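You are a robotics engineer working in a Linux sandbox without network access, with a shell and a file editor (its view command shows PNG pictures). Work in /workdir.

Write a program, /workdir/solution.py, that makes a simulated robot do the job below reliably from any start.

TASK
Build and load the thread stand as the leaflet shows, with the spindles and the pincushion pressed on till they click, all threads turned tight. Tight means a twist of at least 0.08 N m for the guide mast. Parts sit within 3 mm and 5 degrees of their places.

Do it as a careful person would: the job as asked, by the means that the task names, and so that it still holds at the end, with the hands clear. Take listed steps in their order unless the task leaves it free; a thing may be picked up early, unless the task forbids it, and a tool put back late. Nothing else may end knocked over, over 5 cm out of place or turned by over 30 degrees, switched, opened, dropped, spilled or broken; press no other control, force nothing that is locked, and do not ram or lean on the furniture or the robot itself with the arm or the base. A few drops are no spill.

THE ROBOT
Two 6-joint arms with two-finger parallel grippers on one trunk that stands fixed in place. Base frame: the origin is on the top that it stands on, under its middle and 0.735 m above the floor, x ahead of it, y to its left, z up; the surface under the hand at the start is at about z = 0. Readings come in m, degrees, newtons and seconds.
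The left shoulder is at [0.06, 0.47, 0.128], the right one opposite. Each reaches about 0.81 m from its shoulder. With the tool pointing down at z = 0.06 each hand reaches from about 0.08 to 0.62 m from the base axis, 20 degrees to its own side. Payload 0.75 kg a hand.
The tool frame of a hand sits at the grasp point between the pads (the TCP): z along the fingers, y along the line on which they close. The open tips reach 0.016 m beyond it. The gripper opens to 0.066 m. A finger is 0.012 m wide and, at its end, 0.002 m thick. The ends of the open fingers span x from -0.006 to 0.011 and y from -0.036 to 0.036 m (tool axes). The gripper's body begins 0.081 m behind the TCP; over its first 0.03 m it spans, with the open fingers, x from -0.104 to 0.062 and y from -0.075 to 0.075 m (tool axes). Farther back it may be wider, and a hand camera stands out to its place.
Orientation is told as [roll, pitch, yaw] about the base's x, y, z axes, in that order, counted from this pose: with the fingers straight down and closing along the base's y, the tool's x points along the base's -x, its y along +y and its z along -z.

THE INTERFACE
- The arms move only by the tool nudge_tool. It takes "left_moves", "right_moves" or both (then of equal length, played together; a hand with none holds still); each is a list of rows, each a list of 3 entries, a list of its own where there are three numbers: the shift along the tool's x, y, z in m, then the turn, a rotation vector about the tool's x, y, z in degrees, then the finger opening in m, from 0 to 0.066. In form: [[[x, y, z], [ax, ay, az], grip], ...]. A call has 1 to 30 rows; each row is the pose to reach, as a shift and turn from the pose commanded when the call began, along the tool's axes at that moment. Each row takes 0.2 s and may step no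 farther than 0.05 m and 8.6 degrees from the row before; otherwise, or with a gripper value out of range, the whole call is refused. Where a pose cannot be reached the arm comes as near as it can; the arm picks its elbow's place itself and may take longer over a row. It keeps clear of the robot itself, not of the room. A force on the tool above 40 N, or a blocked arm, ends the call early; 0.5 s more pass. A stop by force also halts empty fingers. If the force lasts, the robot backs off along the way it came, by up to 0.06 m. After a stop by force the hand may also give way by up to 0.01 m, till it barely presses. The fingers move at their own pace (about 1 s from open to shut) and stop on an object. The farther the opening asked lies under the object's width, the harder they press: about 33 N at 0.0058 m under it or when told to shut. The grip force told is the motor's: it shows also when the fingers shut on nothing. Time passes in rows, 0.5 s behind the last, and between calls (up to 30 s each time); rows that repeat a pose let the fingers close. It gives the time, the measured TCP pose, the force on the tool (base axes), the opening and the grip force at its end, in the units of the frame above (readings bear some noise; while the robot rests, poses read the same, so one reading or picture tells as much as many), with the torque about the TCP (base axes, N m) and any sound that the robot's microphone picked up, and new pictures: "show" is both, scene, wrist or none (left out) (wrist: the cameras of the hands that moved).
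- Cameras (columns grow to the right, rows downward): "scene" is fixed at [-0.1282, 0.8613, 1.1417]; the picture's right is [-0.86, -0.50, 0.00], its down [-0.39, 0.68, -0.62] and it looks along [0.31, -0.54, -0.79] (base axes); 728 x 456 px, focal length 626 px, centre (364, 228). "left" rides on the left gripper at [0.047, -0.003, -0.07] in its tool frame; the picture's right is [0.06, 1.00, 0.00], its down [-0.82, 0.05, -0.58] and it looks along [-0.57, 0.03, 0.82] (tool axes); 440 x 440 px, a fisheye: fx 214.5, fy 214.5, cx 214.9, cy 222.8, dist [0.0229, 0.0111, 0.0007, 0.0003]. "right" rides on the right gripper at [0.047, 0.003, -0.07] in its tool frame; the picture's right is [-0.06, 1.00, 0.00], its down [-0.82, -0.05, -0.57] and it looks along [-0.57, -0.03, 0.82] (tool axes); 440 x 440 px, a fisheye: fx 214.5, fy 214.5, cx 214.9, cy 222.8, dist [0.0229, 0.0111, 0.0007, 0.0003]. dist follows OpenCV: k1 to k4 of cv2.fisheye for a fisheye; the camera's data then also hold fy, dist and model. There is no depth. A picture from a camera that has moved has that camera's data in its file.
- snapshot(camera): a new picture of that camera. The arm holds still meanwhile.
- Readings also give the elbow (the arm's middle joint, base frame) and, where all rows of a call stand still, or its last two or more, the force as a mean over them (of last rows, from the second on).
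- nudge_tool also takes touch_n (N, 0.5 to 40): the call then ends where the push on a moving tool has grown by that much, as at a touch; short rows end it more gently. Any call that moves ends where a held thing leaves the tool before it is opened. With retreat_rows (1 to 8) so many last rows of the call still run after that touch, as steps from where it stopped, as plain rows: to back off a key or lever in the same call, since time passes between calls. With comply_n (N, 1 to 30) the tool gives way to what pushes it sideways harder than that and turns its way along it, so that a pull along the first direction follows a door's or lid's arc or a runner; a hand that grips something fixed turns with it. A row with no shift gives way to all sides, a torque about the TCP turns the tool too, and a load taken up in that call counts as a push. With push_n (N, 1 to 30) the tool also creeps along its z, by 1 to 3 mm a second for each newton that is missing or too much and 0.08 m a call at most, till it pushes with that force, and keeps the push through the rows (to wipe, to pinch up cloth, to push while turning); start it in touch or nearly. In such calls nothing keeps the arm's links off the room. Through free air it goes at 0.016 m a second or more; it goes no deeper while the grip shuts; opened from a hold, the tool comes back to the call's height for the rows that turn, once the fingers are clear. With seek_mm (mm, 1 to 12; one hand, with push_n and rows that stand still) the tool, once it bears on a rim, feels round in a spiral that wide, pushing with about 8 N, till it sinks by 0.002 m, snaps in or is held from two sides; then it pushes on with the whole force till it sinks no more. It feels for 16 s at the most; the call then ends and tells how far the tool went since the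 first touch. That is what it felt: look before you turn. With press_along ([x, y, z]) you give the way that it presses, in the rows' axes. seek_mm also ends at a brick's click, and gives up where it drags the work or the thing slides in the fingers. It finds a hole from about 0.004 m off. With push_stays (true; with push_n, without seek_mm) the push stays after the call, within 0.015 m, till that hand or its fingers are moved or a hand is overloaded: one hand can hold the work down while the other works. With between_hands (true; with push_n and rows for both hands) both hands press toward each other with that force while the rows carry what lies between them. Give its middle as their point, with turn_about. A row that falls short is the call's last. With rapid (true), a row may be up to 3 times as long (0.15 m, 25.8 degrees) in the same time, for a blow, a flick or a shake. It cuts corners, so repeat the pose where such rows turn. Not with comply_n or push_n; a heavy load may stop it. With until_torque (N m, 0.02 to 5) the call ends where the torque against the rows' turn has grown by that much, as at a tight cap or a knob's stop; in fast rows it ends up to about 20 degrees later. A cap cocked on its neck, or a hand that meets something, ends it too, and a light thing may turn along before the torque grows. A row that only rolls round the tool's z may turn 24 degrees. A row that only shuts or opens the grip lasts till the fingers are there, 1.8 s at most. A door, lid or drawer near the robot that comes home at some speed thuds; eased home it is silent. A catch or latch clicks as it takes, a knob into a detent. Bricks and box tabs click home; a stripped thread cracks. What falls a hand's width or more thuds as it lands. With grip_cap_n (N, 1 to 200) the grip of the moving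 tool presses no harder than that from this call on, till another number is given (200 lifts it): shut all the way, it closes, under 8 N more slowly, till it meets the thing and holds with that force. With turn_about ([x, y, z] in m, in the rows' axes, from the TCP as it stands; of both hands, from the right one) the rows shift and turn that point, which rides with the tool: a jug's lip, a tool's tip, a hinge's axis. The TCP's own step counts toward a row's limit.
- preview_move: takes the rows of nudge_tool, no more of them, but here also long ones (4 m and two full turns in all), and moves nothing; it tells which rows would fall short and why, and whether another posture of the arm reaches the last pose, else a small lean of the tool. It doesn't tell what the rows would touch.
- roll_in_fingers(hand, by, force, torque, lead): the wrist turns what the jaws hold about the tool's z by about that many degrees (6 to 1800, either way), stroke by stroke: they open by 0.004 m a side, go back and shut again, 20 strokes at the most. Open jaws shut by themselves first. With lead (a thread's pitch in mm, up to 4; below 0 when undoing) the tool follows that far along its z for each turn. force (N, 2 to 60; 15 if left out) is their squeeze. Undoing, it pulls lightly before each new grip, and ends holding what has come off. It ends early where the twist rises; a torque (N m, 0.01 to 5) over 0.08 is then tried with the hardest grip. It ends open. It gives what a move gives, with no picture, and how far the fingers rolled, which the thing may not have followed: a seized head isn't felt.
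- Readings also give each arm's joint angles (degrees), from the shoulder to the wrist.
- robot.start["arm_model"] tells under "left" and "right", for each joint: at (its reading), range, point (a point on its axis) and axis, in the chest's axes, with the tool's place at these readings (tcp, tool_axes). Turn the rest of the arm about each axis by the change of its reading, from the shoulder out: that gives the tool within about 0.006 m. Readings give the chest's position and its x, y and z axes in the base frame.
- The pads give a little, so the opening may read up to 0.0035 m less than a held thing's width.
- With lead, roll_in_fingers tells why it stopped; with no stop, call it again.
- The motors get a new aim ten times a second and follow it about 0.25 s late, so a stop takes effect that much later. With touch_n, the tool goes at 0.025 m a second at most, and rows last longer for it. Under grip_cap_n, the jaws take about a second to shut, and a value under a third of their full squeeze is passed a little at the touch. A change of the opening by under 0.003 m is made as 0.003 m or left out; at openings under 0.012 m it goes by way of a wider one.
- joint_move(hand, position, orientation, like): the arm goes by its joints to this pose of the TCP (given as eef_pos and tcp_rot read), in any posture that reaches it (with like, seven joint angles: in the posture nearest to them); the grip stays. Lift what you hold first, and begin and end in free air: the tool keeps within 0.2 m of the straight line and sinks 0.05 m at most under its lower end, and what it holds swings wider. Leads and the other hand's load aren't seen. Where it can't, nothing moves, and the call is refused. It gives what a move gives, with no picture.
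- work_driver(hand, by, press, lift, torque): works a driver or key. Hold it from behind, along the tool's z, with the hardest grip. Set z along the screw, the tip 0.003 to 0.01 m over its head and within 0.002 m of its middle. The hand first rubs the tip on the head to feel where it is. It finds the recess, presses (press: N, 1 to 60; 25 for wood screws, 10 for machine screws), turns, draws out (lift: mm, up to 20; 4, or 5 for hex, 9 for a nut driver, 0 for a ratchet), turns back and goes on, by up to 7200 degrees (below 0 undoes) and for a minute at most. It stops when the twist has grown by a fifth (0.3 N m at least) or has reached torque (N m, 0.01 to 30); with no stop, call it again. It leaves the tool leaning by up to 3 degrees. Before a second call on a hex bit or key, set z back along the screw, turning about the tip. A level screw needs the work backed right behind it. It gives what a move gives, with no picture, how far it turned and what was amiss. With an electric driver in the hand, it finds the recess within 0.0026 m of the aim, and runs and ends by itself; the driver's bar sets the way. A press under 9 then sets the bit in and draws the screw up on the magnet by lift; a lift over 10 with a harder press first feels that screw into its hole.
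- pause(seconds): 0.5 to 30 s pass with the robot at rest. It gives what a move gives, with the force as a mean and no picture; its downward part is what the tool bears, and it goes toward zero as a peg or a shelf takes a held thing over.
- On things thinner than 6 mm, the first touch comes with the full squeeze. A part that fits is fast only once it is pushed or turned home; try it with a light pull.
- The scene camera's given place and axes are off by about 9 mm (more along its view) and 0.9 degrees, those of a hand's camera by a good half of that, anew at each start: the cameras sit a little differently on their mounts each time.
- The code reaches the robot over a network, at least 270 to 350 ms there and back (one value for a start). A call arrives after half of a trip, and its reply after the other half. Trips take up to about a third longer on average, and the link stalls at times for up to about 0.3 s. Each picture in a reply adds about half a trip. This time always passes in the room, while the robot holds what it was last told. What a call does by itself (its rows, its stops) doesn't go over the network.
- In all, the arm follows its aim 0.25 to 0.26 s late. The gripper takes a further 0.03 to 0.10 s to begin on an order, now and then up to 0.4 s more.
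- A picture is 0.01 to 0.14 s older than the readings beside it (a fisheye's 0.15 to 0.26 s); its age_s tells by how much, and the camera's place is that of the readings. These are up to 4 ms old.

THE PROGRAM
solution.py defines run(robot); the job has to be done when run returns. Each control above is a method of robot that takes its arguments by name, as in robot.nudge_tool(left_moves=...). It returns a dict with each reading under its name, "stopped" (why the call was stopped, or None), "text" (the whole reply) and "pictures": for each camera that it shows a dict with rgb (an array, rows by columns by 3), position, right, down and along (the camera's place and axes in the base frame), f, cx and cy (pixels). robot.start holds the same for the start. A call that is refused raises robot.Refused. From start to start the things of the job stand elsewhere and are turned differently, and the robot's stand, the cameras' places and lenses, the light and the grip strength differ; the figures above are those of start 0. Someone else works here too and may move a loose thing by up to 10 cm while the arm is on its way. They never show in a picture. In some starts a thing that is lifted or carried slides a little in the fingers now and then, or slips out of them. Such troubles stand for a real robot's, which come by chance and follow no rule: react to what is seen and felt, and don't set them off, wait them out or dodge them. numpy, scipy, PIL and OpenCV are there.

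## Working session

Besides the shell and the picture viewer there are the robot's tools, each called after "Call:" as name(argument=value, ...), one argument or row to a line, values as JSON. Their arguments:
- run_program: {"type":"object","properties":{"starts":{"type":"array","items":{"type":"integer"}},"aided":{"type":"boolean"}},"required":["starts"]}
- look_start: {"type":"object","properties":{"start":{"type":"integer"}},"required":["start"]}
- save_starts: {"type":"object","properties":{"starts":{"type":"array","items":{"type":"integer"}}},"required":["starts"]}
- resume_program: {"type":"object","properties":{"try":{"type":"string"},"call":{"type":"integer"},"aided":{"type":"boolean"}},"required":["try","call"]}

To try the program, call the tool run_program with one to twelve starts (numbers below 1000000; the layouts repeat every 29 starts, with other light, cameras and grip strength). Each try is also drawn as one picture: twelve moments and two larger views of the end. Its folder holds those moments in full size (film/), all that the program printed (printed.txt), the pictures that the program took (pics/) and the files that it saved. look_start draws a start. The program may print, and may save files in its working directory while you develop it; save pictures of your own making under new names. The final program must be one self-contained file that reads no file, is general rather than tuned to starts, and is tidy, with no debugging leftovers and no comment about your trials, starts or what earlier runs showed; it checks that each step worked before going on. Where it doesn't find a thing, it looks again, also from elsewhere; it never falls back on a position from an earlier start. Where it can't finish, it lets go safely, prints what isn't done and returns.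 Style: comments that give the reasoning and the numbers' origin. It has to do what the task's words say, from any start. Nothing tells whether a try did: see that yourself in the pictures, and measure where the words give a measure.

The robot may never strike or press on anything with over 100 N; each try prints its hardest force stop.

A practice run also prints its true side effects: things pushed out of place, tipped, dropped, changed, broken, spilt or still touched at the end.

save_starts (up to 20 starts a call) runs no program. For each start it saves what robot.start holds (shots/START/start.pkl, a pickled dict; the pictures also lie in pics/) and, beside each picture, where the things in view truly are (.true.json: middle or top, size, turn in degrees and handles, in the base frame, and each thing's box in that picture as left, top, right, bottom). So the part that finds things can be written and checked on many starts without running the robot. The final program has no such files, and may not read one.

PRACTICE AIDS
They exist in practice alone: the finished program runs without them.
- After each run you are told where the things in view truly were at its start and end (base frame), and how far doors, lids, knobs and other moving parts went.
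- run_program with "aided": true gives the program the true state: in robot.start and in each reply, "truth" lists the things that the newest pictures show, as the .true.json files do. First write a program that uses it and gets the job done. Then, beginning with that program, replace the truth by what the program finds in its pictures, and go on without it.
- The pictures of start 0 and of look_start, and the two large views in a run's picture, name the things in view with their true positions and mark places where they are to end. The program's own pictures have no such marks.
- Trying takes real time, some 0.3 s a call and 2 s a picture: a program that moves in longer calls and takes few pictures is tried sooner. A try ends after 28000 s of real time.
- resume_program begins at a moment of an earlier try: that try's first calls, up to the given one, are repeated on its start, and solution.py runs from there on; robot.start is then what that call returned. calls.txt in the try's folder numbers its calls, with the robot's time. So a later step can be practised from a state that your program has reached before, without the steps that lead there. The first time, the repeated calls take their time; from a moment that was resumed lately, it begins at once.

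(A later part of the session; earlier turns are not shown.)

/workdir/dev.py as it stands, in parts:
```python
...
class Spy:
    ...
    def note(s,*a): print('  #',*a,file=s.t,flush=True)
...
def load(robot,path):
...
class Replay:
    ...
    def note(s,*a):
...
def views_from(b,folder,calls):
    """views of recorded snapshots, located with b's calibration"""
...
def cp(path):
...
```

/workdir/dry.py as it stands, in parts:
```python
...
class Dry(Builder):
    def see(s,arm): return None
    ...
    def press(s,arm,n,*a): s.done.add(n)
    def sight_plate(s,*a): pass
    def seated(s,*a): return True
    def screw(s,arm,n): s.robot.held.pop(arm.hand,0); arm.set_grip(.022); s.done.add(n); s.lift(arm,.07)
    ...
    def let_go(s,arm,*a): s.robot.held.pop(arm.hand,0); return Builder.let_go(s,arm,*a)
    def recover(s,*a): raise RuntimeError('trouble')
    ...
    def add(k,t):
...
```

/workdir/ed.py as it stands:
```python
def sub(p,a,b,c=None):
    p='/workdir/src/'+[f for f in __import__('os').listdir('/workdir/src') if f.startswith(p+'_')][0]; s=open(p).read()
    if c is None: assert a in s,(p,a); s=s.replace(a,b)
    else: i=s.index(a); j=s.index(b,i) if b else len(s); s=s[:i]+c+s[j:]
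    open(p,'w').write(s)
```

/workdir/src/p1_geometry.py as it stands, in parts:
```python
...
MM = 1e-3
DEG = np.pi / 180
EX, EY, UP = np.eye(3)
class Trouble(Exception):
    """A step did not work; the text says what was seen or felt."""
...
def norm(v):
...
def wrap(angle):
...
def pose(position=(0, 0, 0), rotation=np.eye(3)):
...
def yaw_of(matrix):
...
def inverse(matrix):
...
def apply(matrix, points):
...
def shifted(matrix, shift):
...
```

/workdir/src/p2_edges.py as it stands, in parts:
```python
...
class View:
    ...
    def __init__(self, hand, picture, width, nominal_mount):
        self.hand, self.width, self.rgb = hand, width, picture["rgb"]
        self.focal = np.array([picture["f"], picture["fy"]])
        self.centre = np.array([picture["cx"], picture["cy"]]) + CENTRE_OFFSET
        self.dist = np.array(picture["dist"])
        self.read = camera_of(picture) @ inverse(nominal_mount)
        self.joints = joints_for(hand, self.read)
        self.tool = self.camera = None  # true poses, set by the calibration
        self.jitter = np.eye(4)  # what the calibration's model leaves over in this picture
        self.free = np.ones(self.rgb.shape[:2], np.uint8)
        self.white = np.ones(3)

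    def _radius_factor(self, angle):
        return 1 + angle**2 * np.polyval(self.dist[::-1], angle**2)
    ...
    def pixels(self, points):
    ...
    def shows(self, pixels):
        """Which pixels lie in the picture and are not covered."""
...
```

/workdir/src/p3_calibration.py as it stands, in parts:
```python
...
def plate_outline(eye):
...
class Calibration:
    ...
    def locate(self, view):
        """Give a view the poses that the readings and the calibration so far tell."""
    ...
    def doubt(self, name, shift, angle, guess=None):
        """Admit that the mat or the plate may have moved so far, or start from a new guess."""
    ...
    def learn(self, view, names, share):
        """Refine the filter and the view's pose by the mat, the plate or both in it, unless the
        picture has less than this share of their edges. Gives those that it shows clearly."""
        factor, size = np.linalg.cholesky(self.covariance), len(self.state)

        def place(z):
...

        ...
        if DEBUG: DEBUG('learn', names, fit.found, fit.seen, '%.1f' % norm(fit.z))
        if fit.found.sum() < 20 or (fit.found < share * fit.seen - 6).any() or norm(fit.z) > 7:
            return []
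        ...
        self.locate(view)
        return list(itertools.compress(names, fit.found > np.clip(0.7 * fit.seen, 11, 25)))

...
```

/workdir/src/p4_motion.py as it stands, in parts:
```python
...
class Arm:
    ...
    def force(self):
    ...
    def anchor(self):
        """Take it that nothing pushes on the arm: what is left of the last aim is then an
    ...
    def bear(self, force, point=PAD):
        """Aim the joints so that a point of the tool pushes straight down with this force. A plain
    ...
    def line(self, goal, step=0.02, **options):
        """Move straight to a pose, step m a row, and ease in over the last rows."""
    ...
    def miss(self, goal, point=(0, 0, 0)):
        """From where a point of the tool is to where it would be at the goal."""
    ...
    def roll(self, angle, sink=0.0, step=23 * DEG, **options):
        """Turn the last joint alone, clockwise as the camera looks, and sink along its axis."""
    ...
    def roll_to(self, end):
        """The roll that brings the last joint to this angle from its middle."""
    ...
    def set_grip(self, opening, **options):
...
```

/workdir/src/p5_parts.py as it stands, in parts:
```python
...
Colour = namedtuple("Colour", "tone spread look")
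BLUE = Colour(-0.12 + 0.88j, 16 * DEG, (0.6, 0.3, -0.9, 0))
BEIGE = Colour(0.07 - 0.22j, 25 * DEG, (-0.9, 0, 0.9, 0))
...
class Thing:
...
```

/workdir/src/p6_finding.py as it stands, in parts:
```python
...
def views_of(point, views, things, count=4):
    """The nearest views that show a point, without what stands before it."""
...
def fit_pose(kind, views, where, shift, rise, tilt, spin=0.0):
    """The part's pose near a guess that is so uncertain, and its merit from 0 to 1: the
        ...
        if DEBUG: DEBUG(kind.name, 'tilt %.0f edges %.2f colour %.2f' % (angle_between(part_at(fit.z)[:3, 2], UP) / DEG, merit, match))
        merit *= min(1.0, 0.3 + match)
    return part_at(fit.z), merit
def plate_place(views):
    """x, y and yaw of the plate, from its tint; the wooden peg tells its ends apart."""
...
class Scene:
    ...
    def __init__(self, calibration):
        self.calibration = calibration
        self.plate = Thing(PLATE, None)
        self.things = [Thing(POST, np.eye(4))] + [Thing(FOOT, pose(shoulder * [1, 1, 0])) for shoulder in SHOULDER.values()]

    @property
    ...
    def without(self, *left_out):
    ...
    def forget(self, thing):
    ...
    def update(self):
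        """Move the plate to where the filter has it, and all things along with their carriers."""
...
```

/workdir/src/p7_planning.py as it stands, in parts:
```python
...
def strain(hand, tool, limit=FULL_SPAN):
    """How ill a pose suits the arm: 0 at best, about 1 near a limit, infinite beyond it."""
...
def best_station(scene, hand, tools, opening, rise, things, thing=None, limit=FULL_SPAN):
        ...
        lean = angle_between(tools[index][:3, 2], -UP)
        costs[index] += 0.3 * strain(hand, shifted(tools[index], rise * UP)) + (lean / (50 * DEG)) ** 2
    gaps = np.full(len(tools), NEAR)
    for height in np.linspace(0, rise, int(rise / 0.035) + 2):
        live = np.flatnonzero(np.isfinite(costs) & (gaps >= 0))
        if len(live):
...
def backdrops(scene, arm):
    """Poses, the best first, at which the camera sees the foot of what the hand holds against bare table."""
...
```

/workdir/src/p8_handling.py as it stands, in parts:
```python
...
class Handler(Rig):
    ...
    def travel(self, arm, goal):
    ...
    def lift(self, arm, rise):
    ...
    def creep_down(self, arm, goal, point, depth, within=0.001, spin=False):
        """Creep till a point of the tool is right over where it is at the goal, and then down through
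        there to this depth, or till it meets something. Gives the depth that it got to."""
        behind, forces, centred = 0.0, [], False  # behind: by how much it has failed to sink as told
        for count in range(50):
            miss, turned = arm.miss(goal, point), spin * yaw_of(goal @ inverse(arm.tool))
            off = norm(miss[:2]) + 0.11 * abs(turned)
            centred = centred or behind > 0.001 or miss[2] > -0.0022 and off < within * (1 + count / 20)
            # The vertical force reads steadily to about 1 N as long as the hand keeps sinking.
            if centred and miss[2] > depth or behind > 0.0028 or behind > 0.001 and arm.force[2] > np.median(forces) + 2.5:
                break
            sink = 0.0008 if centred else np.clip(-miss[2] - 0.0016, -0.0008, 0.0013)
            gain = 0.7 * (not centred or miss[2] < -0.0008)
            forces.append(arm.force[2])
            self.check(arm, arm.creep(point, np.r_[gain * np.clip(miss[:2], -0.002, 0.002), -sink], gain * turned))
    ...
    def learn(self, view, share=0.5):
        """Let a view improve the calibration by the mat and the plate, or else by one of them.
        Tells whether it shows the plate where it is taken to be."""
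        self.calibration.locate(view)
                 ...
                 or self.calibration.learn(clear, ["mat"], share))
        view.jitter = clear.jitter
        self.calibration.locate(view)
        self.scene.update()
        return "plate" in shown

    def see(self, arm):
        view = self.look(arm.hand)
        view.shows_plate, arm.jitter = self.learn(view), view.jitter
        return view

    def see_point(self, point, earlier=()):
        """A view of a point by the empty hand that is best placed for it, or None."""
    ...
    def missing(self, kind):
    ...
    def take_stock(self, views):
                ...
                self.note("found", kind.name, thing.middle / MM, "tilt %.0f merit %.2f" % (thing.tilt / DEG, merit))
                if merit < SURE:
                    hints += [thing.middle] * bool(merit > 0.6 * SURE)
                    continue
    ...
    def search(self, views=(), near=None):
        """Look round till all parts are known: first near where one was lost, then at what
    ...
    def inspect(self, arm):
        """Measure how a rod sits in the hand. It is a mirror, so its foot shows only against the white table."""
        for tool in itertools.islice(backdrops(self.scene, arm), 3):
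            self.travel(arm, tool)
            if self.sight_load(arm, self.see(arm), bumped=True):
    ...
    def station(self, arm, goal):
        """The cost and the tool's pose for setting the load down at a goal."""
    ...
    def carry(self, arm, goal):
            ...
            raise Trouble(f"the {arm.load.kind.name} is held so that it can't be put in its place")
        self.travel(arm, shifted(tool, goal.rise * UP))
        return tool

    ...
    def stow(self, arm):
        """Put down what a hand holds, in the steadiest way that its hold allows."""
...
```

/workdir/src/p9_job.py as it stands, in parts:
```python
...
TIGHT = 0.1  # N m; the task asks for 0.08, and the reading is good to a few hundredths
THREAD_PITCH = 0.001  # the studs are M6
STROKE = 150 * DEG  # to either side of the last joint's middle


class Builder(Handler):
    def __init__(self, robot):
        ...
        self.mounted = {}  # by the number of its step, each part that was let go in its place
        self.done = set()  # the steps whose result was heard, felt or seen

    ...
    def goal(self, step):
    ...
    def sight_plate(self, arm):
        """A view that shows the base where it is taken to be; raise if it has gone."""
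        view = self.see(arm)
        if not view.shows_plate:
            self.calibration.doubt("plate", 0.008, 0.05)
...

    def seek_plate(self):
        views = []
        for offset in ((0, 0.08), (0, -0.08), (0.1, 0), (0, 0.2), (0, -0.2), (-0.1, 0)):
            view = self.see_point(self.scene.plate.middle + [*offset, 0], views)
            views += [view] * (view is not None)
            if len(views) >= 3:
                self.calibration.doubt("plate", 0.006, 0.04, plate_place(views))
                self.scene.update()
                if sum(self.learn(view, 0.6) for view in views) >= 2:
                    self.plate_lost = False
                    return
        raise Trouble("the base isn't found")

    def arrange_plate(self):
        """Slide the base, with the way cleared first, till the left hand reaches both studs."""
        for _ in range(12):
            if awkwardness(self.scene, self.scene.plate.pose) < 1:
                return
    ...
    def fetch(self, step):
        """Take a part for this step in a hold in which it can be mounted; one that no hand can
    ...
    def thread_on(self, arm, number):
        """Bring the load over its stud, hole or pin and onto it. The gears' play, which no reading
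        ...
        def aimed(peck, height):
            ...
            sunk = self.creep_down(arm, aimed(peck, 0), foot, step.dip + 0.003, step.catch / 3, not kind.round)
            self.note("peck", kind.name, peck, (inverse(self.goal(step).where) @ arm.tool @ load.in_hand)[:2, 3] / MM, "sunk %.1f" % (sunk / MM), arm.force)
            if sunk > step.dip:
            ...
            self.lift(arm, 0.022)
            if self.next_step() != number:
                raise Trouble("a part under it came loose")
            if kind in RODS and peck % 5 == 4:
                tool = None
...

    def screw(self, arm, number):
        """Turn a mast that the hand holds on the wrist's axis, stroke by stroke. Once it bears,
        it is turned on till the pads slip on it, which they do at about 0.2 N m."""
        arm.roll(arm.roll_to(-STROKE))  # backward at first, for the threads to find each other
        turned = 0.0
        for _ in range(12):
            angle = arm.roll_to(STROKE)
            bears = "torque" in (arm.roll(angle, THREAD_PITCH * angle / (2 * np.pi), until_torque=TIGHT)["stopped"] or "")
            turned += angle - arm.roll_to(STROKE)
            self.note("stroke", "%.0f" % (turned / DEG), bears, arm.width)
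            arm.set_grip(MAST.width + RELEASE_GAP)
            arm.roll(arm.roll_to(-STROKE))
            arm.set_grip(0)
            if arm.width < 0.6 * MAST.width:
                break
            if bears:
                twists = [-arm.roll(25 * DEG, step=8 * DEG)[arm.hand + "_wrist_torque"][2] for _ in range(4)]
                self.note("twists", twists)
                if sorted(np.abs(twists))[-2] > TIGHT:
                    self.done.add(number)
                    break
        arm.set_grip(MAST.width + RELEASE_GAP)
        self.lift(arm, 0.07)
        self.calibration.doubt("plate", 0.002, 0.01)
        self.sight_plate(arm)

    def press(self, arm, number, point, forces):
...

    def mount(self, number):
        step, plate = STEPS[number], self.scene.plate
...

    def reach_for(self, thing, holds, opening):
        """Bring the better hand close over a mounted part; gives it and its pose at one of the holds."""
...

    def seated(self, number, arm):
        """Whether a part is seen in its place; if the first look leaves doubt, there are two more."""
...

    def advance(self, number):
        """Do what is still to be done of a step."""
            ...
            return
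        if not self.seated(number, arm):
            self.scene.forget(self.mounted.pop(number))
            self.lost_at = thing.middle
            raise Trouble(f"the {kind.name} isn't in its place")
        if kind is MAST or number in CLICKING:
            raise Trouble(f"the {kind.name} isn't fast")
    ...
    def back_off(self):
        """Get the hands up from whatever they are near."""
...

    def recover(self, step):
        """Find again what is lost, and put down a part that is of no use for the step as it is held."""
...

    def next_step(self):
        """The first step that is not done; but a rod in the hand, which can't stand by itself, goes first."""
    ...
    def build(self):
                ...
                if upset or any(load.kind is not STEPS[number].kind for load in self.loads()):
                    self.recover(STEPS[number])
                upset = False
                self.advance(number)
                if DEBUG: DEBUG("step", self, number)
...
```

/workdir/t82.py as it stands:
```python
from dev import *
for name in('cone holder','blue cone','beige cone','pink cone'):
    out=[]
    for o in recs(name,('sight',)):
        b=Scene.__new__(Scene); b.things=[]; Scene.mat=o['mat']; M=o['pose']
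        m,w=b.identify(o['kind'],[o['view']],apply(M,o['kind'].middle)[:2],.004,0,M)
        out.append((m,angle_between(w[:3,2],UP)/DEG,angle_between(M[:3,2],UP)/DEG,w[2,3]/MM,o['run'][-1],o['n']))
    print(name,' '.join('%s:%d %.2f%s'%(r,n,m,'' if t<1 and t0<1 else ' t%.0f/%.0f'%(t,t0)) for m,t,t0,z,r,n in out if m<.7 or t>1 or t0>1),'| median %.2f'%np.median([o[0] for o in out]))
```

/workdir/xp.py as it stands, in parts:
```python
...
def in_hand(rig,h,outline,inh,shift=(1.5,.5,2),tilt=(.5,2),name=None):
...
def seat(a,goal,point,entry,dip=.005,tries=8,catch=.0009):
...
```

View /workdir/v/m.png

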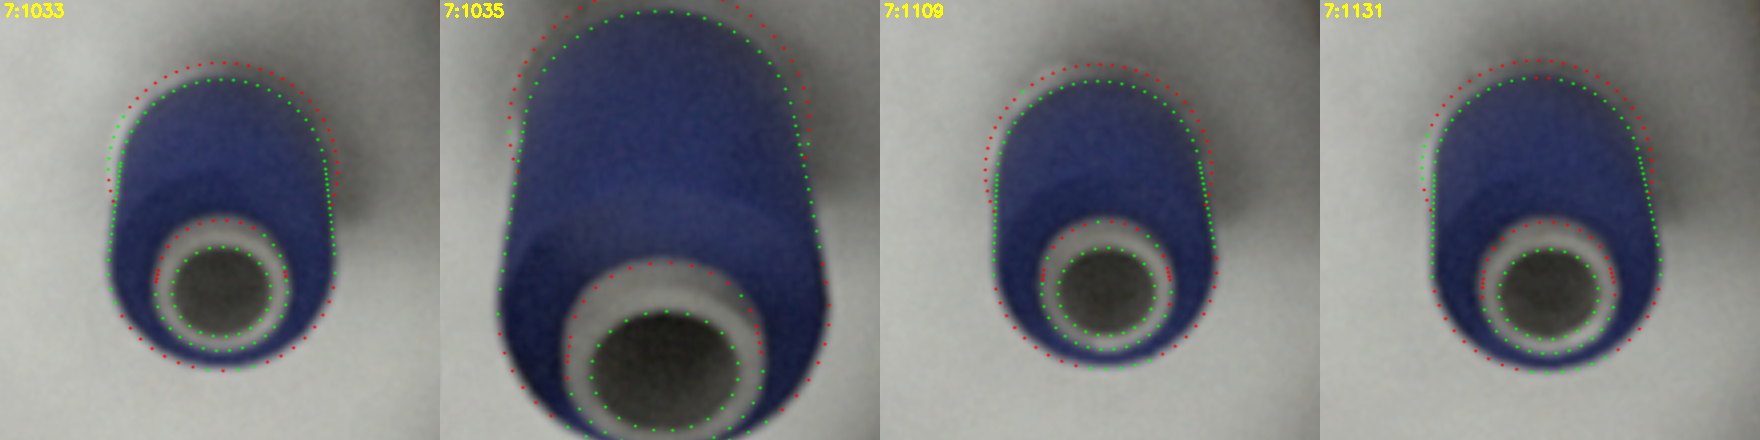

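```bash
cd /workdir && python3 - <<'E'
from ed import *
sub('p5','BLUE = Colour(-0.12 + 0.88j, 16 * DEG, (0.6, 0.3, -0.9, 0))','BLUE = Colour(-0.12 + 0.88j, 16 * DEG, (0.7, 0.35, -0.85, 0))')
sub('p6','''        merit *= min(1.0, 0.3 + match)''','''        merit *= min(1.0, 0.3 + 1.3 * match)  # bores, tubes and flanges take up a part of it''')
E
python3 t82.py | cut -c1-500; cat t44.py | head -30; cat dry.py | head -70; cat dryall.sh
```

```text
cone holder 0:45 0.68 0:1137 0.62 1:1051 0.79 t24/26 1:1053 0.68 t23/22 3:957 0.66 3:1082 0.68 4:621 0.68 4:694 0.66 4:767 0.68 4:836 0.69 4:1019 0.69 4:1227 0.80 t20/21 4:1229 0.75 t21/21 4:1384 0.65 4:1456 0.65 4:1547 0.70 4:1608 0.67 4:1689 0.69 4:1835 0.70 7:790 0.69 8:854 0.70 | median 0.79
blue cone 7:1035 0.63 7:1046 0.65 7:1057 0.70 7:1068 0.68 7:1079 0.66 7:1090 0.67 7:1098 0.68 7:1109 0.64 7:1120 0.66 8:1091 0.70 t20/16 8:1096 0.69 t20/19 8:1098 0.60 t20/20 | median 0.79
beige cone 1:1187 0.68 | median 0.81
pink cone 0:1343 0.81 t18/17 0:1345 0.72 t18/17 0:1358 0.86 t18/17 0:1360 0.74 t18/18 0:1376 0.85 t18/17 0:1378 0.72 t18/17 0:1392 0.84 t17/17 0:1394 0.74 t17/17 0:1407 0.84 t18/17 0:1409 0.75 t17/17 0:1420 0.85 t17/16 0:1422 0.73 t17/17 | median 0.84
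from dev import *
import dev
S=pickle.load(open('surv.pkl','rb'))
class N:
    def __init__(s): s.L=[]
    def note(s,*a): s.L.append(a)
for s in (list(S)[::2]):
    b,V=S[s]; b.robot=N(); t0=time.time(); b.take_stock(V); T=truth0(s)
    print(s,'%.0fs'%(time.time()-t0),*['%s:%s%s'%(''.join(w[:2] for w in a[1].split()),a[3][-3:],'' if min(norm(np.array(t['centre'][:2])-a[2][:2]/1e3) for t in T)<.02 or a[1] in('rack','pincushion') else '?') for a in b.robot.L])
from dev import *
import dev
dev.PLAY=np.zeros(6); dev.STIFFNESS=STIFFNESS*100; Arm.command=lambda s,j,sl:forward(s.hand,j)
F=pickle.load(open('/workdir/found.pkl','rb'))
class Fake:
    def __init__(s,n):
        s.start=pickle.load(open(f'/workdir/shots/{n}/start.pkl','rb')); s.T={h:posture(h,*REST) for h in SIDE}; s.w={h:.066 for h in SIDE}; s.rows=0; s.calls=0; s.log=[]; s.held={}
        s.start.update(s.reply())
    def reply(s):
        r={'stopped':None}
        for h,T in s.T.items(): r.update({h+'_eef_pos':T[:3,3],h+'_tcp_rot':Rotation.from_matrix(T[:3,:3]@TOOL_DOWN).as_euler('xyz',True),h+'_width':s.w[h],h+'_ft_force':[0,0,0]})
        return r
    def nudge_tool(s,**k):
        s.calls+=1
        for h in SIDE:
            R=k.get(h+'_moves')
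            if R:
                P=[np.eye(4)]+[from_twist(np.r_[r[0],np.array(r[1])*DEG]) for r in R]; s.rows+=len(R)
                for a,b in zip(P,P[1:]):
                    t=to_twist(inverse(a)@b); assert norm(t[:3])<.05 and norm(t[3:])<8.6*DEG,t
                s.T[h]=s.T[h]@P[-1]; s.w[h]=max(R[-1][2],s.held.get(h,.005))
        return dict(s.reply(),heard=None)
    def roll_in_fingers(s,**k): s.w[k['hand']]=.066; return dict(s.reply(),stopped='twist')
    def note(s,*a):
        s.log.append(a)
        if os.environ.get('V') and a[0] in os.environ['V'].split(','): print('   ',*a)
class Dry(Builder):
    def see(s,arm): return None
    def sight(s,arm,t):
        if 90*DEG<t.tilt<120*DEG: t.pose=s.scene.rested(t.kind,t.middle[:2],about_z(np.arctan2(*t.pose[1::-1,2]))@about_y(t.kind.rests[0]))
    def sight_load(s,*a,**k): return True
    def shifted_in_hand(s,*a): return False
    def press(s,arm,n,*a): s.done.add(n)
    def sight_plate(s,*a): pass
    def seated(s,*a): return True
    def screw(s,arm,n): s.robot.held.pop(arm.hand,0); arm.set_grip(.022); s.done.add(n); s.lift(arm,.07)
    def pick(s,m): s.robot.held[m.hand]=m.thing.kind.width; return Builder.pick(s,m)
    def let_go(s,arm,*a): s.robot.held.pop(arm.hand,0); return Builder.let_go(s,arm,*a)
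    def recover(s,*a): raise RuntimeError('trouble')
def setup(n):
    b=Dry(Fake(n)); T=truth0(n); sc=b.scene; cal=b.calibration; by=lambda k:[t for t in T if t['name']==k]
    m=np.array([t['centre'] for t in by('guide mast')]); my=.05 if m[:,1].max()>.39 else 0 if m[:,1].max()>.34 else -.05
    cal.doubt('mat',.01,.01,(.38,my,-np.pi/2)); p=by('thread stand base')[0]; cal.doubt('plate',.01,.01,(*p['centre'][:2],p['yaw']*DEG))
    sc.things+=[Thing(EASEL,sc.mat@pose((0,MAT_HALF[1]+.029,-MAT_TOP),turn(-30*DEG*EX))@pose((.02,0,0))),sc.plate]; sc.update()
    def add(k,t):
        H=list(sc.lying(k,t['centre'][:2],t.get('yaw',0)*DEG)); sc.things.append(Thing(k,min(H,key=lambda h:abs(angle_between(h[0][:3,2],UP)/DEG-t['tilt']))[0]))
    for t in by('cone holder'): add(HOLDER,t)
    rng=np.random.default_rng(n)
    for K,name in((CONES,'quilting thread cone'),(BOBBINS,'large metal bobbin')):
        for i,t in zip(rng.permutation(3),by(name)): add(K[i],t)
    add(BAR,by('thread guide bar')[0])
    if n in F: sc.things.append(Thing(CUSHION,dict(F[n])['pincushion']))
    else: add(CUSHION,dict(centre=(.159,.078),tilt=180) if n==18 else dict(centre=(.265,-.2),tilt=0))
    R=Thing(RACK,flat_pose(*m.mean(0)[:2],np.pi/2,MAT_TOP)); sc.things.append(R)
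    for k,x in RACK_SLOTS: t=Thing(k,None); t.carrier,t.seat=R,pose((x,0,RACK_FLOOR)); sc.things.append(t)
    sc.update(); return b
if __name__=='__main__':
  for n in map(int,sys.argv[1:]):
    t0=time.time(); b=setup(n)
    try: b.build(); res='ok'
    except RuntimeError: res='FAIL at %d'%len(b.done)
    L=b.robot.log
    print(n,res,'%.0fs'%(time.time()-t0),'calls',b.robot.calls,'rows',b.robot.rows,'|',*[' %s %.0f %s %.1f;'%(a[1].round(),a[2],[x[:4] for x in a[3]],a[4]) for a in L if a[0]=='slide to'],'aside',' '.join(''.join(w[:2] for w in a[1].split())+a[2][0]+a[5] for a in L if a[0]=='aside'),'| cost',' '.join(a[2][0]+a[3] for a in L if a[0]=='fetch' and a[2]),flush=True)
cd /workdir; A=(); B=(); i=0; for n in "$@"; do if ((i++%2)); then A+=($n); else B+=($n); fi; done
timeout 570 python3 dry.py ${A[@]} > /tmp/d1.txt 2>&1 & timeout 570 python3 dry.py ${B[@]} > /tmp/d2.txt 2>&1; wait
cat /tmp/d1.txt /tmp/d2.txt | sed 's/calls.*rows [0-9]* //; s/[lr][0-2]\.[0-9]\/[0-9.]* \?/./g' | cut -c1-260
```

```bash
cd /workdir && python3 - <<'E'
from ed import *
sub('p3','''        if fit.found.sum() < 20 or''','''        if fit.found.sum() < 12 or''')
sub('p3','np.clip(0.7 * fit.seen, 11, 25)','np.clip(0.7 * fit.seen, 10, 25)')
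sub('p8','''        view.jitter = clear.jitter
        self.calibration.locate(view)
''','''        view.jitter = clear.jitter
        self.calibration.locate(view)
        rim = apply(self.scene.plate.pose, PLATE_RIM) if self.scene.plate.pose is not None else np.zeros((0, 3))
''')
sub('p8','''        rim = apply(self.scene.plate.pose, PLATE_RIM) if self.scene.plate.pose is not None else np.zeros((0, 3))
        self.scene.update()
        return "plate" in shown
''','''        self.scene.update()
        plate = self.scene.plate.pose
        edges = plate_outline(apply(inverse(plate), view.camera[:3, 3]))
        view.faces_plate = clear.shows(view.pixels(apply(plate, edges[:, :3]))).sum() > 18
        view.shows_plate = "plate" in shown
        return view.shows_plate
''')
sub('p8','''        view.shows_plate, arm.jitter = self.learn(view), view.jitter
''','''        self.learn(view)
        arm.jitter = view.jitter
''')
sub('p8','''        Tells whether it shows the plate where it is taken to be."""''','''        Tells whether it shows the plate where that is taken to be."""''')
sub('p2','''        self.white = np.ones(3)
''','''        self.white = np.ones(3)
        self.faces_plate = self.shows_plate = False  # whether it should show the base plate, and does
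''')
sub('p9','''        """A view that shows the base where it is taken to be; raise if it has gone."""
        view = self.see(arm)
        if not view.shows_plate:''','''        """A view of the base; raise if that has gone."""
        view = self.see(arm)
        if view.faces_plate and not view.shows_plate:''')
sub('p9','    def seek_plate(self):','    def arrange_plate','''    def seek_plate(self):
        """Look at the base from several sides. If it has been moved, it is still about the same way round."""
        views, middle, last = [], self.scene.plate.middle, yaw_of(self.scene.plate.pose)
        for offset in ((0, 0.08), (0, -0.08), (0.1, 0), (0, 0.2), (0, -0.2), (-0.1, 0)):
            views += filter(None, [self.see_point(middle + [*offset, 0], views)])
            if len(views) >= 3 and sum(view.shows_plate for view in views) < 2:
                x, y, yaw = plate_place(views)
                self.calibration.doubt("plate", 0.012, 0.05, (x, y, last + wrap(2 * (yaw - last)) / 2))
                self.scene.update()
                for view in views:
                    self.learn(view, 0.75)
            if sum(view.shows_plate for view in views) >= 2:
                self.plate_lost = False
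                return
        raise Trouble("the base isn't found")

''')
# creeping
sub('p8','''        behind, forces, centred = 0.0, [], False  # behind: by how much it has failed to sink as told''',
'''        behind, forces, centred = 0.0, [arm.force[2]], False  # behind: by how much it has failed to sink as told''')
sub('p8','''            if centred and miss[2] > depth or behind > 0.0028 or behind > 0.001 and arm.force[2] > np.median(forces) + 2.5:
                break
''','''            meets = arm.force[2] > (np.median(forces) + 2.5 if behind > 0.001 else max(forces[0], 0) + 12)
            if centred and miss[2] > depth or behind > 0.0028 or meets:
                break
''')
sub('p8','''            gain = 0.7 * (not centred or miss[2] < -0.0008)
''','''            # Farther down, a chamfer may be guiding it, so only a large offset is worked against.
            gain = 0.7 * (1 if not centred or miss[2] < -0.0008 else max(0, 1 - 0.0012 / off))
''')
sub('p8','''            off = norm(miss[:2]) + 0.11 * abs(turned)''','''            off = norm(miss[:2]) + 0.11 * abs(turned) + 1e-6  # only the bar can be turned amiss; its holes are 0.11 m out''')
sub('p8','''        if merit < SURE:
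            self.scene.forget(anchor)''','''        # To be believed at the very place where it is expected, it needn't show so clearly.
        if merit < SURE - 0.1 * (norm(apply(where, anchor.kind.middle) - anchor.middle) < 0.003):
            self.scene.forget(anchor)''')
sub('p8','''        for tool in itertools.islice(backdrops(self.scene, arm), 3):
''','''        self.use(arm.hand)
        for tool in itertools.islice(backdrops(self.scene, arm), 3):
''')
sub('p8','''        self.travel(arm, shifted(tool, goal.rise * UP))
        return tool''','''        self.travel(self.use(arm.hand), shifted(tool, goal.rise * UP))
        return tool''')
# pecks
sub('p9','''            self.note("peck", kind.name''','''            if kind is not MAST and 0.0015 < sunk < step.dip:  # friction may be holding it on a chamfer
                arm.bear(5, foot)
                sunk = arm.miss(aimed(peck, 0), foot)[2]
                arm.bear(0)
            self.note("peck", kind.name''')
sub('p9','''            if self.next_step() != number:
                raise Trouble("a part under it came loose")
''','')
sub('p9','    def screw(self, arm, number):','    def press(','''    def screw(self, arm, number):
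        """Turn a mast that the hand holds on the wrist's axis, stroke by stroke. Once it bears,
        it is turned on till the pads slip on it, which they do at about 0.2 N m."""
        for _ in range(12):
            angle = arm.roll_to(STROKE)
            bears = "torque" in (arm.roll(angle, THREAD_PITCH * angle / (2 * np.pi), until_torque=TIGHT)["stopped"] or "")
            self.screwed[number] += angle - arm.roll_to(STROKE)
            self.note("stroke", "%.0f" % (self.screwed[number] / DEG), bears, arm.width)
            arm.set_grip(MAST.width + RELEASE_GAP)
            arm.roll(arm.roll_to(-STROKE))
            arm.set_grip(0)
            if arm.width < MAST.width - 0.002:  # it is at the pads' edge
                break
            if bears:
                twists = [arm.roll(25 * DEG, step=8 * DEG)[arm.hand + "_wrist_torque"][2] for _ in range(4)]
                self.screwed[number] += 100 * DEG
                self.note("twists", twists)
                if sorted(np.abs(twists))[-2] > TIGHT and self.screwed[number] > THREAD_TURN and arm.width > MAST.width - 0.002:
                    self.done.add(number)
                    break
        arm.set_grip(MAST.width + RELEASE_GAP)
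        self.lift(arm, 0.07)
        self.calibration.doubt("plate", 0.004, 0.02)
        self.sight_plate(arm)

''')
sub('p9','''THREAD_PITCH = 0.001  # the studs are M6
''','''THREAD_PITCH = 0.001  # the studs are M6
THREAD_TURN = 1400 * DEG  # a mast starts on its thread 4 mm over the plate; what stops it sooner is not its seat
''')
sub('p9','''        self.done = set() ''','''        self.screwed = {}  # likewise, how far each mast has been turned
        self.done = set() ''')
sub('p9','    def mount(self, number):','    def reach_for','''    def seat(self, number, thing):
        """Enter a part as being in its place."""
        thing.carrier, thing.seat = self.scene.plate, pose(STEPS[number].place)
        self.mounted[number], self.screwed[number] = thing, 0.0
        self.scene.things = self.scene.without(thing) + [thing]
        self.scene.update()

    def mount(self, number):
        step, kind = STEPS[number], STEPS[number].kind
        arm = next((arm for arm in self.arms.values() if arm.load), None) or self.fetch(step)
        self.thread_on(arm, number)
        thing, foot = arm.load, arm.load.in_hand[:3, 3]
        home = shifted(arm.tool, (self.goal(step).where[2, 3] - apply(arm.tool, foot)[2]) * UP)
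        # A holder fits so closely that the hand would pry the spindle loose; it slides down by itself.
        if kind not in (MAST, HOLDER):
            if arm.miss(home)[2] < -0.02:
                arm.line(shifted(home, 0.007 * UP), 0.004, touch_n=14)
            if arm.miss(home)[2] > -0.02:
                self.creep_down(arm, home, foot, 0.003, np.inf)
            if number in CLICKING:
                self.press(arm, number, foot, (8, 12, 16, 20))
            if arm.miss(home)[2] < -0.008 and number not in self.done:
                raise Trouble(f"the {kind.name} sticks on its way down")
        self.note("down", kind.name, arm.miss(home) / MM, arm.force)
        if kind is MAST:
            arm.bear(3, foot)
        if kind is MAST and thing.in_hand[2, 2] < -np.cos(5 * DEG):
            arm.load = None
            self.seat(number, thing)
            self.screw(arm, number)
        else:
            self.let_go(arm, kind.width + RELEASE_GAP, 0.07)
            self.calibration.doubt("plate", 0.001, 0.005)
            self.seat(number, thing)
        return arm

''')
sub('p9','    def seated(self, number, arm):','    def advance','''    def confirm(self, number, views):
        """Raise unless a part is seen in its place; while there is doubt, it is looked at from other sides.
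        Its height shows only in its size, and so less well."""
        thing = self.mounted[number]
        for more in (True, True, False):
            near = views_of(thing.middle, views, self.scene.without(thing))
            where, merit = fit_pose(thing.kind, near, thing.pose, 0.0008, 0.0015, 0.7 * DEG, 0 if thing.kind.round else 0.3 * DEG)
            self.note("seated", thing.kind.name, (where[:3, 3] - thing.pose[:3, 3]) / MM, "%.2f" % merit)
            if DEBUG and near: DEBUG("picture", near[0], where, thing.kind)
            if merit > SURE and norm((where[:3, 3] - thing.pose[:3, 3]) * [1, 1, 0.4]) < 0.003:
                return
            views = views + list(filter(None, [self.see_point(thing.middle, views)] if more else []))
        self.scene.forget(self.mounted.pop(number))
        self.lost_at = thing.middle
        raise Trouble(f"the {thing.kind.name} isn't in its place")

''')
sub('p9','''        if not self.seated(number, arm):
            self.scene.forget(self.mounted.pop(number))
            self.lost_at = thing.middle
            raise Trouble(f"the {kind.name} isn't in its place")
''','''        self.confirm(number, [self.sight_plate(arm)])
''')
sub('p9','    def recover(self, step):','    def next_step','''    def recover(self, number):
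        """Find again what is lost, and put down a part that is of no use for the step as it is held."""
        step, lost_at = STEPS[number], self.lost_at
        self.back_off()
        if self.plate_lost:
            self.seek_plate()
        for arm in self.arms.values():
            if arm.load and (arm.load.kind is not step.kind or not np.isfinite(self.station(arm, self.goal(step))[0])):
                self.stow(arm)
        # A part that was lost over its place may have fallen into it.
        if (self.missing(step.kind) > 0 and number not in self.mounted and lost_at is not None
                and norm((lost_at - self.goal(step).where[:3, 3])[:2]) < 0.04):
            self.seat(number, Thing(step.kind, None))
            with contextlib.suppress(Trouble):
                self.confirm(number, [])
        self.search(near=lost_at)

''')
sub('p9','self.recover(STEPS[number])','self.recover(number)')
sub('p9','''                upset = False
                self.advance(number)''','''                upset, self.scene.retries = False, failures[number]
                self.advance(number)''')
sub('p6','''        self.plate = Thing(PLATE, None)
''','''        self.plate = Thing(PLATE, None)
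        self.retries = 0  # how often the step at hand has failed
''')
sub('p7','''        costs[index] += 0.3 * strain(hand, shifted(tools[index], rise * UP)) + (lean / (50 * DEG)) ** 2
''','''        costs[index] += 0.3 * strain(hand, shifted(tools[index], rise * UP)) + (lean / (50 * DEG)) ** 2
        if scene.retries > 1:  # each further try favours another side to come from
            costs[index] += 0.4 * (1 + np.cos(2 * yaw_of(tools[index]) + 2.4 * scene.retries))
''')
E
sed -i 's/def seated(s,\*a): return True/def confirm(s,*a): pass/' dry.py
grep -n "def yaw_of" -A4 src/p1_geometry.py; python3 - <<'E'
from dev import *
import dev
b=cp('030_start0/cp_trouble14_3170*'); true=b.scene.plate.pose.copy(); print(true[:2,3]/MM,yaw_of(true)/DEG)
V=views_from(b,'030_start0',[3175,3177,3180])
x,y,yaw=plate_place(V); print(x,y,yaw/DEG)
dev.DEBUG=lambda *a:print(*a)
b.calibration.doubt("plate", 0.012, 0.05, (x, y, yaw)); b.scene.update()
for v in V: print(b.learn(v,.75),b.scene.plate.pose[:2,3]/MM,yaw_of(b.scene.plate.pose)/DEG)
E
```

```text
69:def yaw_of(matrix):
70-    return float(np.arctan2(matrix[1, 0], matrix[0, 0]))
71-
72-
73-def inverse(matrix):
[291.13 130.8 ] 86.74893572598538
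0.2875000000000002 0.12249999999998462 88.00000000000001
learn ['mat', 'plate'] [23. 43.] [23 80] 1.3
learn ['plate'] [44.] [80] 1.3
learn ['mat'] [23.] [23] 0.4
False [287.5 122.5] 88.00000000016918
learn ['mat', 'plate'] [20. 62.] [20 63] 1.4
True [290.54 130.34] 86.68709324663861
learn ['mat', 'plate'] [45. 31.] [45 77] 0.9
learn ['plate'] [31.] [77] 0.6
learn ['mat'] [45.] [45] 0.9
False [290.54 130.35] 86.68700918367944
```

```bash
cd /workdir && ls && cp -r src bak/src_ctx_next && wc -l src/*.py && cat sol_main.py && cat dev.py | head -120
```

```text
V.pkl
__pycache__
bak
cal.pkl
dev.py
dry.py
dryall.sh
e1.py
e2.py
e3.py
e4.py
e5.py
e6.py
e7.py
e8.py
ed.py
found.pkl
geo.py
inhand025.pkl
jq.py
mont.py
parts025.pkl
pics
pk.py
runs
shots
sol_main.py
solution.py
src
start0
surv.pkl
t1.py
t10.py
t11.py
t12.py
t13.py
t14.py
t15.py
t16.py
t17.py
t18.py
t19.py
t2.py
t20.py
t21.py
t22.py
t23.py
t24.py
t25.py
t26.py
t27.py
t28.py
t29.py
t3.py
t30.py
t31.py
t32.py
t4.py
t40.py
t41.py
t42.py
t43.py
t44.py
t45.py
t46.py
t47.py
t48.py
t5.py
t50.py
t51.py
t52.py
t53.py
t54.py
t55.py
t56.py
t57.py
t58.py
t59.py
t6.py
t60.py
t61.py
t62.py
t63.py
t64.py
t65.py
t66.py
t67.py
t68.py
t69.py
t7.py
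t70.py
t71.py
t72.py
t73.py
t74.py
t75.py
t76.py
t77.py
t78.py
t79.py
t8.py
t80.py
t81.py
t82.py
t9.py
tools_sum.py
tr.sh
v
vis.py
xp.py
   154 src/p1_geometry.py
   254 src/p2_edges.py
    52 src/p2b_shapes.py
   149 src/p3_calibration.py
   183 src/p4_motion.py
   136 src/p5_parts.py
   282 src/p6_finding.py
   390 src/p7_planning.py
   413 src/p8_handling.py
   391 src/p9_job.py
  2404 total
import sys
sys.path.insert(0,'/workdir')
import dev
def run(robot):
    dev.main(robot)
"""development helpers: load the parts, draw fits"""
import glob,sys,pickle,time,os
os.environ['OMP_NUM_THREADS']='1'; os.environ['OPENBLAS_NUM_THREADS']='1'
for _f in sorted(glob.glob('/workdir/src/p*.py')): exec(compile(open(_f).read(),_f,'exec'),globals())
np.set_printoptions(precision=2,suppress=True,linewidth=200)
def overlay(view,items,k=2,crop=None,mask=False,gamma=.75):
    """items: (pose in world, outline)"""
    im=cv2.resize(view.rgb,None,fx=k,fy=k,interpolation=cv2.INTER_CUBIC); im=np.uint8(255*(im/255)**gamma)
    if mask: m=cv2.resize(view.free,None,fx=k,fy=k,interpolation=cv2.INTER_NEAREST)==0; im[m,2]=np.minimum(im[m,2],215)+40
    for M,outline in items:
        C=inverse(view.camera)@M; E=outline(inverse(C)[:3,3]); uv=view.project(apply(C,E[:,:3])); ok=view.shows(uv)
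        if not ok.any(): continue
        st,_=edge_profiles(view,C,outline,2); d,h=nearest_edges(st,2)
        for q,g in zip(uv[ok],(h>EDGE_FLOOR)&(abs(d)<1)):
            cv2.circle(im,tuple(np.int32((q+.5)*k*16-8)),14,(0,255,0) if g else (255,0,0),-1,cv2.LINE_AA,4)
    if crop is not None: x,y,w=[int(c*k) for c in crop]; im=cv2.getRectSubPix(im,(2*w,2*w),(x,y))
    return im
def sheet(ims,cols,out='/workdir/v/m.png'):
    h=max(i.shape[0] for i in ims); w=max(i.shape[1] for i in ims)
    ims=[cv2.copyMakeBorder(np.ascontiguousarray(i),0,h-i.shape[0],0,w-i.shape[1],0) for i in ims]
    while len(ims)%cols: ims.append(np.zeros_like(ims[0]))
    cv2.imwrite(out,np.vstack([np.hstack(ims[i:i+cols]) for i in range(0,len(ims),cols)])[:,:,::-1])

# ---------------- harness
import copy,json
class Spy:
    """wraps the robot: counts and logs calls (without pixels), keeps the truth"""
    def __init__(s,robot,n=0,verbose=True):
        s.r=robot; s.start=robot.start; s.n=n; s.Refused=robot.Refused; s.truth={}; s.verbose=verbose
        s.f=open('log.pkl','wb'); s.t=open('trace.txt','w'); s.rec('start',{},robot.start)
    def rec(s,name,k,r):
        q=dict(r); q.pop('arm_model',None)
        q['pictures']={c:dict(p,rgb=cv2.imencode('.png',p['rgb'])[1]) for c,p in (r.get('pictures') or {}).items()}
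        pickle.dump((s.n,name,k,q),s.f); s.f.flush()
        txt=' '.join(l for l in r.get('text','').split('\n') if not l.startswith(('left_','right_','chest','t:','left joints allow','right joints allow','stops so far','hardest press')))
        kk={a:(len(b) if a.endswith('moves') else b) for a,b in k.items()}
        h='left' if 'left_moves' in k or k.get('hand')=='left' else 'right'
        rd='' if 't' not in r else 't%.1f %s %s F%s T%s w%.1f f%.0f'%(r['t'],np.array(r[h+'_eef_pos'])*1e3,r[h+'_tcp_rot'],r[h+'_ft_force'],r[h+'_wrist_torque'],r[h+'_width']*1e3,r[h+'_finger_force'])
        print(s.n,name,kk,rd,'STOP:'+r['stopped'] if r.get('stopped') else '',txt if name!='snapshot' else '',file=s.t,flush=True)
    def note(s,*a): print('  #',*a,file=s.t,flush=True)
    def __getattr__(s,name):
        f=getattr(s.r,name)
        def g(**k):
            r=f(**k); s.n+=1; s.rec(name,k,r); return r
        return g
def read_log(folder):
    f=open(folder+'/log.pkl','rb'); L=[]
    while True:
        try: n,name,k,r=pickle.load(f)
        except EOFError: return L
        for p in r['pictures'].values(): p['rgb']=cv2.imdecode(p['rgb'],1)
        L.append((n,name,k,r))
def save(rig,name,**extra):
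    r=rig.robot; rig.robot=None; rep=rig.reply; rig.reply={k:v for k,v in rep.items() if k not in('pictures','arm_model')}
    pickle.dump((r.n,rig,extra),open(f'cp_{name}.pkl','wb')); rig.robot=r; rig.reply=rep; r.note('checkpoint',name,r.n)
def load(robot,path):
    n,rig,extra=pickle.load(open('/workdir/runs/'+path,'rb')); rig.robot=Spy(robot,n); rig.reply.update(robot.start); return rig,extra
def start_no(): return int(os.getcwd().split('start')[-1])
def truth0(s):
    allt={}
    for c in ['scene','left','right']:
        for t in json.load(open(f'/workdir/shots/{s%29}/pics/000_{c}.true.json'))['things']: allt[(t['name'],tuple(t['centre']))]=t
    return [t for k,t in sorted(allt.items())]
def side_view(v,origin,xdir,ydir,xr,yr,k=6,grid=10,gamma=.7):
    """rectify onto a plane: ranges in mm, k px/mm, y up"""
    xs=np.arange(xr[0],xr[1],1/k); ys=np.arange(yr[1],yr[0],-1/k); X,Y=np.meshgrid(xs,ys)
    uv=v.pixels(np.array(origin)+MM*(X[...,None]*np.array(xdir)+Y[...,None]*np.array(ydir))).astype(np.float32)
    im=cv2.remap(v.rgb,uv[...,0],uv[...,1],cv2.INTER_CUBIC); im=np.uint8(255*(im/255)**gamma); o=im.copy()
    for x in range(int(np.ceil(xr[0]/grid))*grid,xr[1],grid): c=int((x-xr[0])*k); cv2.line(o,(c,0),(c,9999),(0,255,255),1); cv2.putText(im,str(x),(c+2,12),0,.35,(255,255,0))
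    for y in range(int(np.ceil(yr[0]/grid))*grid,yr[1],grid): c=int((yr[1]-y)*k); cv2.line(o,(0,c),(9999,c),(0,255,255),1); cv2.putText(im,str(y),(0,c-2),0,.35,(255,255,0))
    return cv2.addWeighted(im,.8,o,.2,0)
def survey_log(s,run='020'):
    L=read_log(f'/workdir/runs/{run}_start{s}'); cal=Calibration(L[0][3]); V=[]; rep=dict(L[0][3])
    for n,name,k,r in L[1:]:
        rep.update(r)
        if name=='snapshot' and k['camera']!='scene': h=k['camera']; v=View(h,r['pictures'][h],rep[h+'_width'],cal.mount[h]); cal.locate(v); V.append(v)
    return cal,V
SURVEYS=(0,1,2,6,7,11,13,16,22,24,26,28)

# ---------------- running the job in practice
import traceback
def hook(spy):
    def debug(*a):
        if a[0] in('step','trouble'):
            save(a[1],f'{a[0]}{a[2]}_{spy.n}')
        elif a[0]=='picture':
            _,view,M,kind=a; im=overlay(view,[(M,kind.outline)],k=2)
            cv2.imwrite(f'ov_{spy.n:04d}_{kind.name.replace(" ","_")}.jpg',im[:,:,::-1])
        elif a[0]=='learn': spy.note(*a)
        elif a[0]=='note': spy.note(*a[1:])
    return debug
def main(robot,resume=None,until=None):
    global DEBUG
    t0=time.process_time()
    if resume:
        b,extra=load(robot,resume)
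    else: b=Builder(Spy(robot))
    DEBUG=hook(b.robot)
    try:
        if not resume:
            b.search(b.survey()); save(b,f'found_{b.robot.n}')
        if until: del STEPS[until:]; CLICKING[:]=[n for n in CLICKING if n<until] or [0]
        b.build(); print('DONE')
    except Trouble as t: print('GAVE UP',t)
    except Exception: print(traceback.format_exc()[-900:])
    if not until: b.clear_hands()
    print('calls',b.robot.n,'cpu %.0f'%(time.process_time()-t0),'t',b.reply['t'])
import copyreg
def kind_by_name(n): return next(k for k in [*PARTS,PLATE,EASEL,POST,HAND,FOOT] if k.name==n)
copyreg.pickle(Kind,lambda k:(kind_by_name,(k.name,)))
class End(Exception): pass
class Replay:
    """gives the recorded replies of a try, whatever is asked"""
    Refused=End
    def __init__(s,folder,n=0,stop=10**9,quiet=True):
        s.L=read_log('/workdir/runs/'+folder); s.start=s.L[0][3]; s.L=[e for e in s.L[1:] if e[0]>n]; s.n=n; s.stop=stop; s.quiet=quiet
    def note(s,*a):
        if not s.quiet: print('  #',*a)
    def __getattr__(s,name):
        def g(**k):
```

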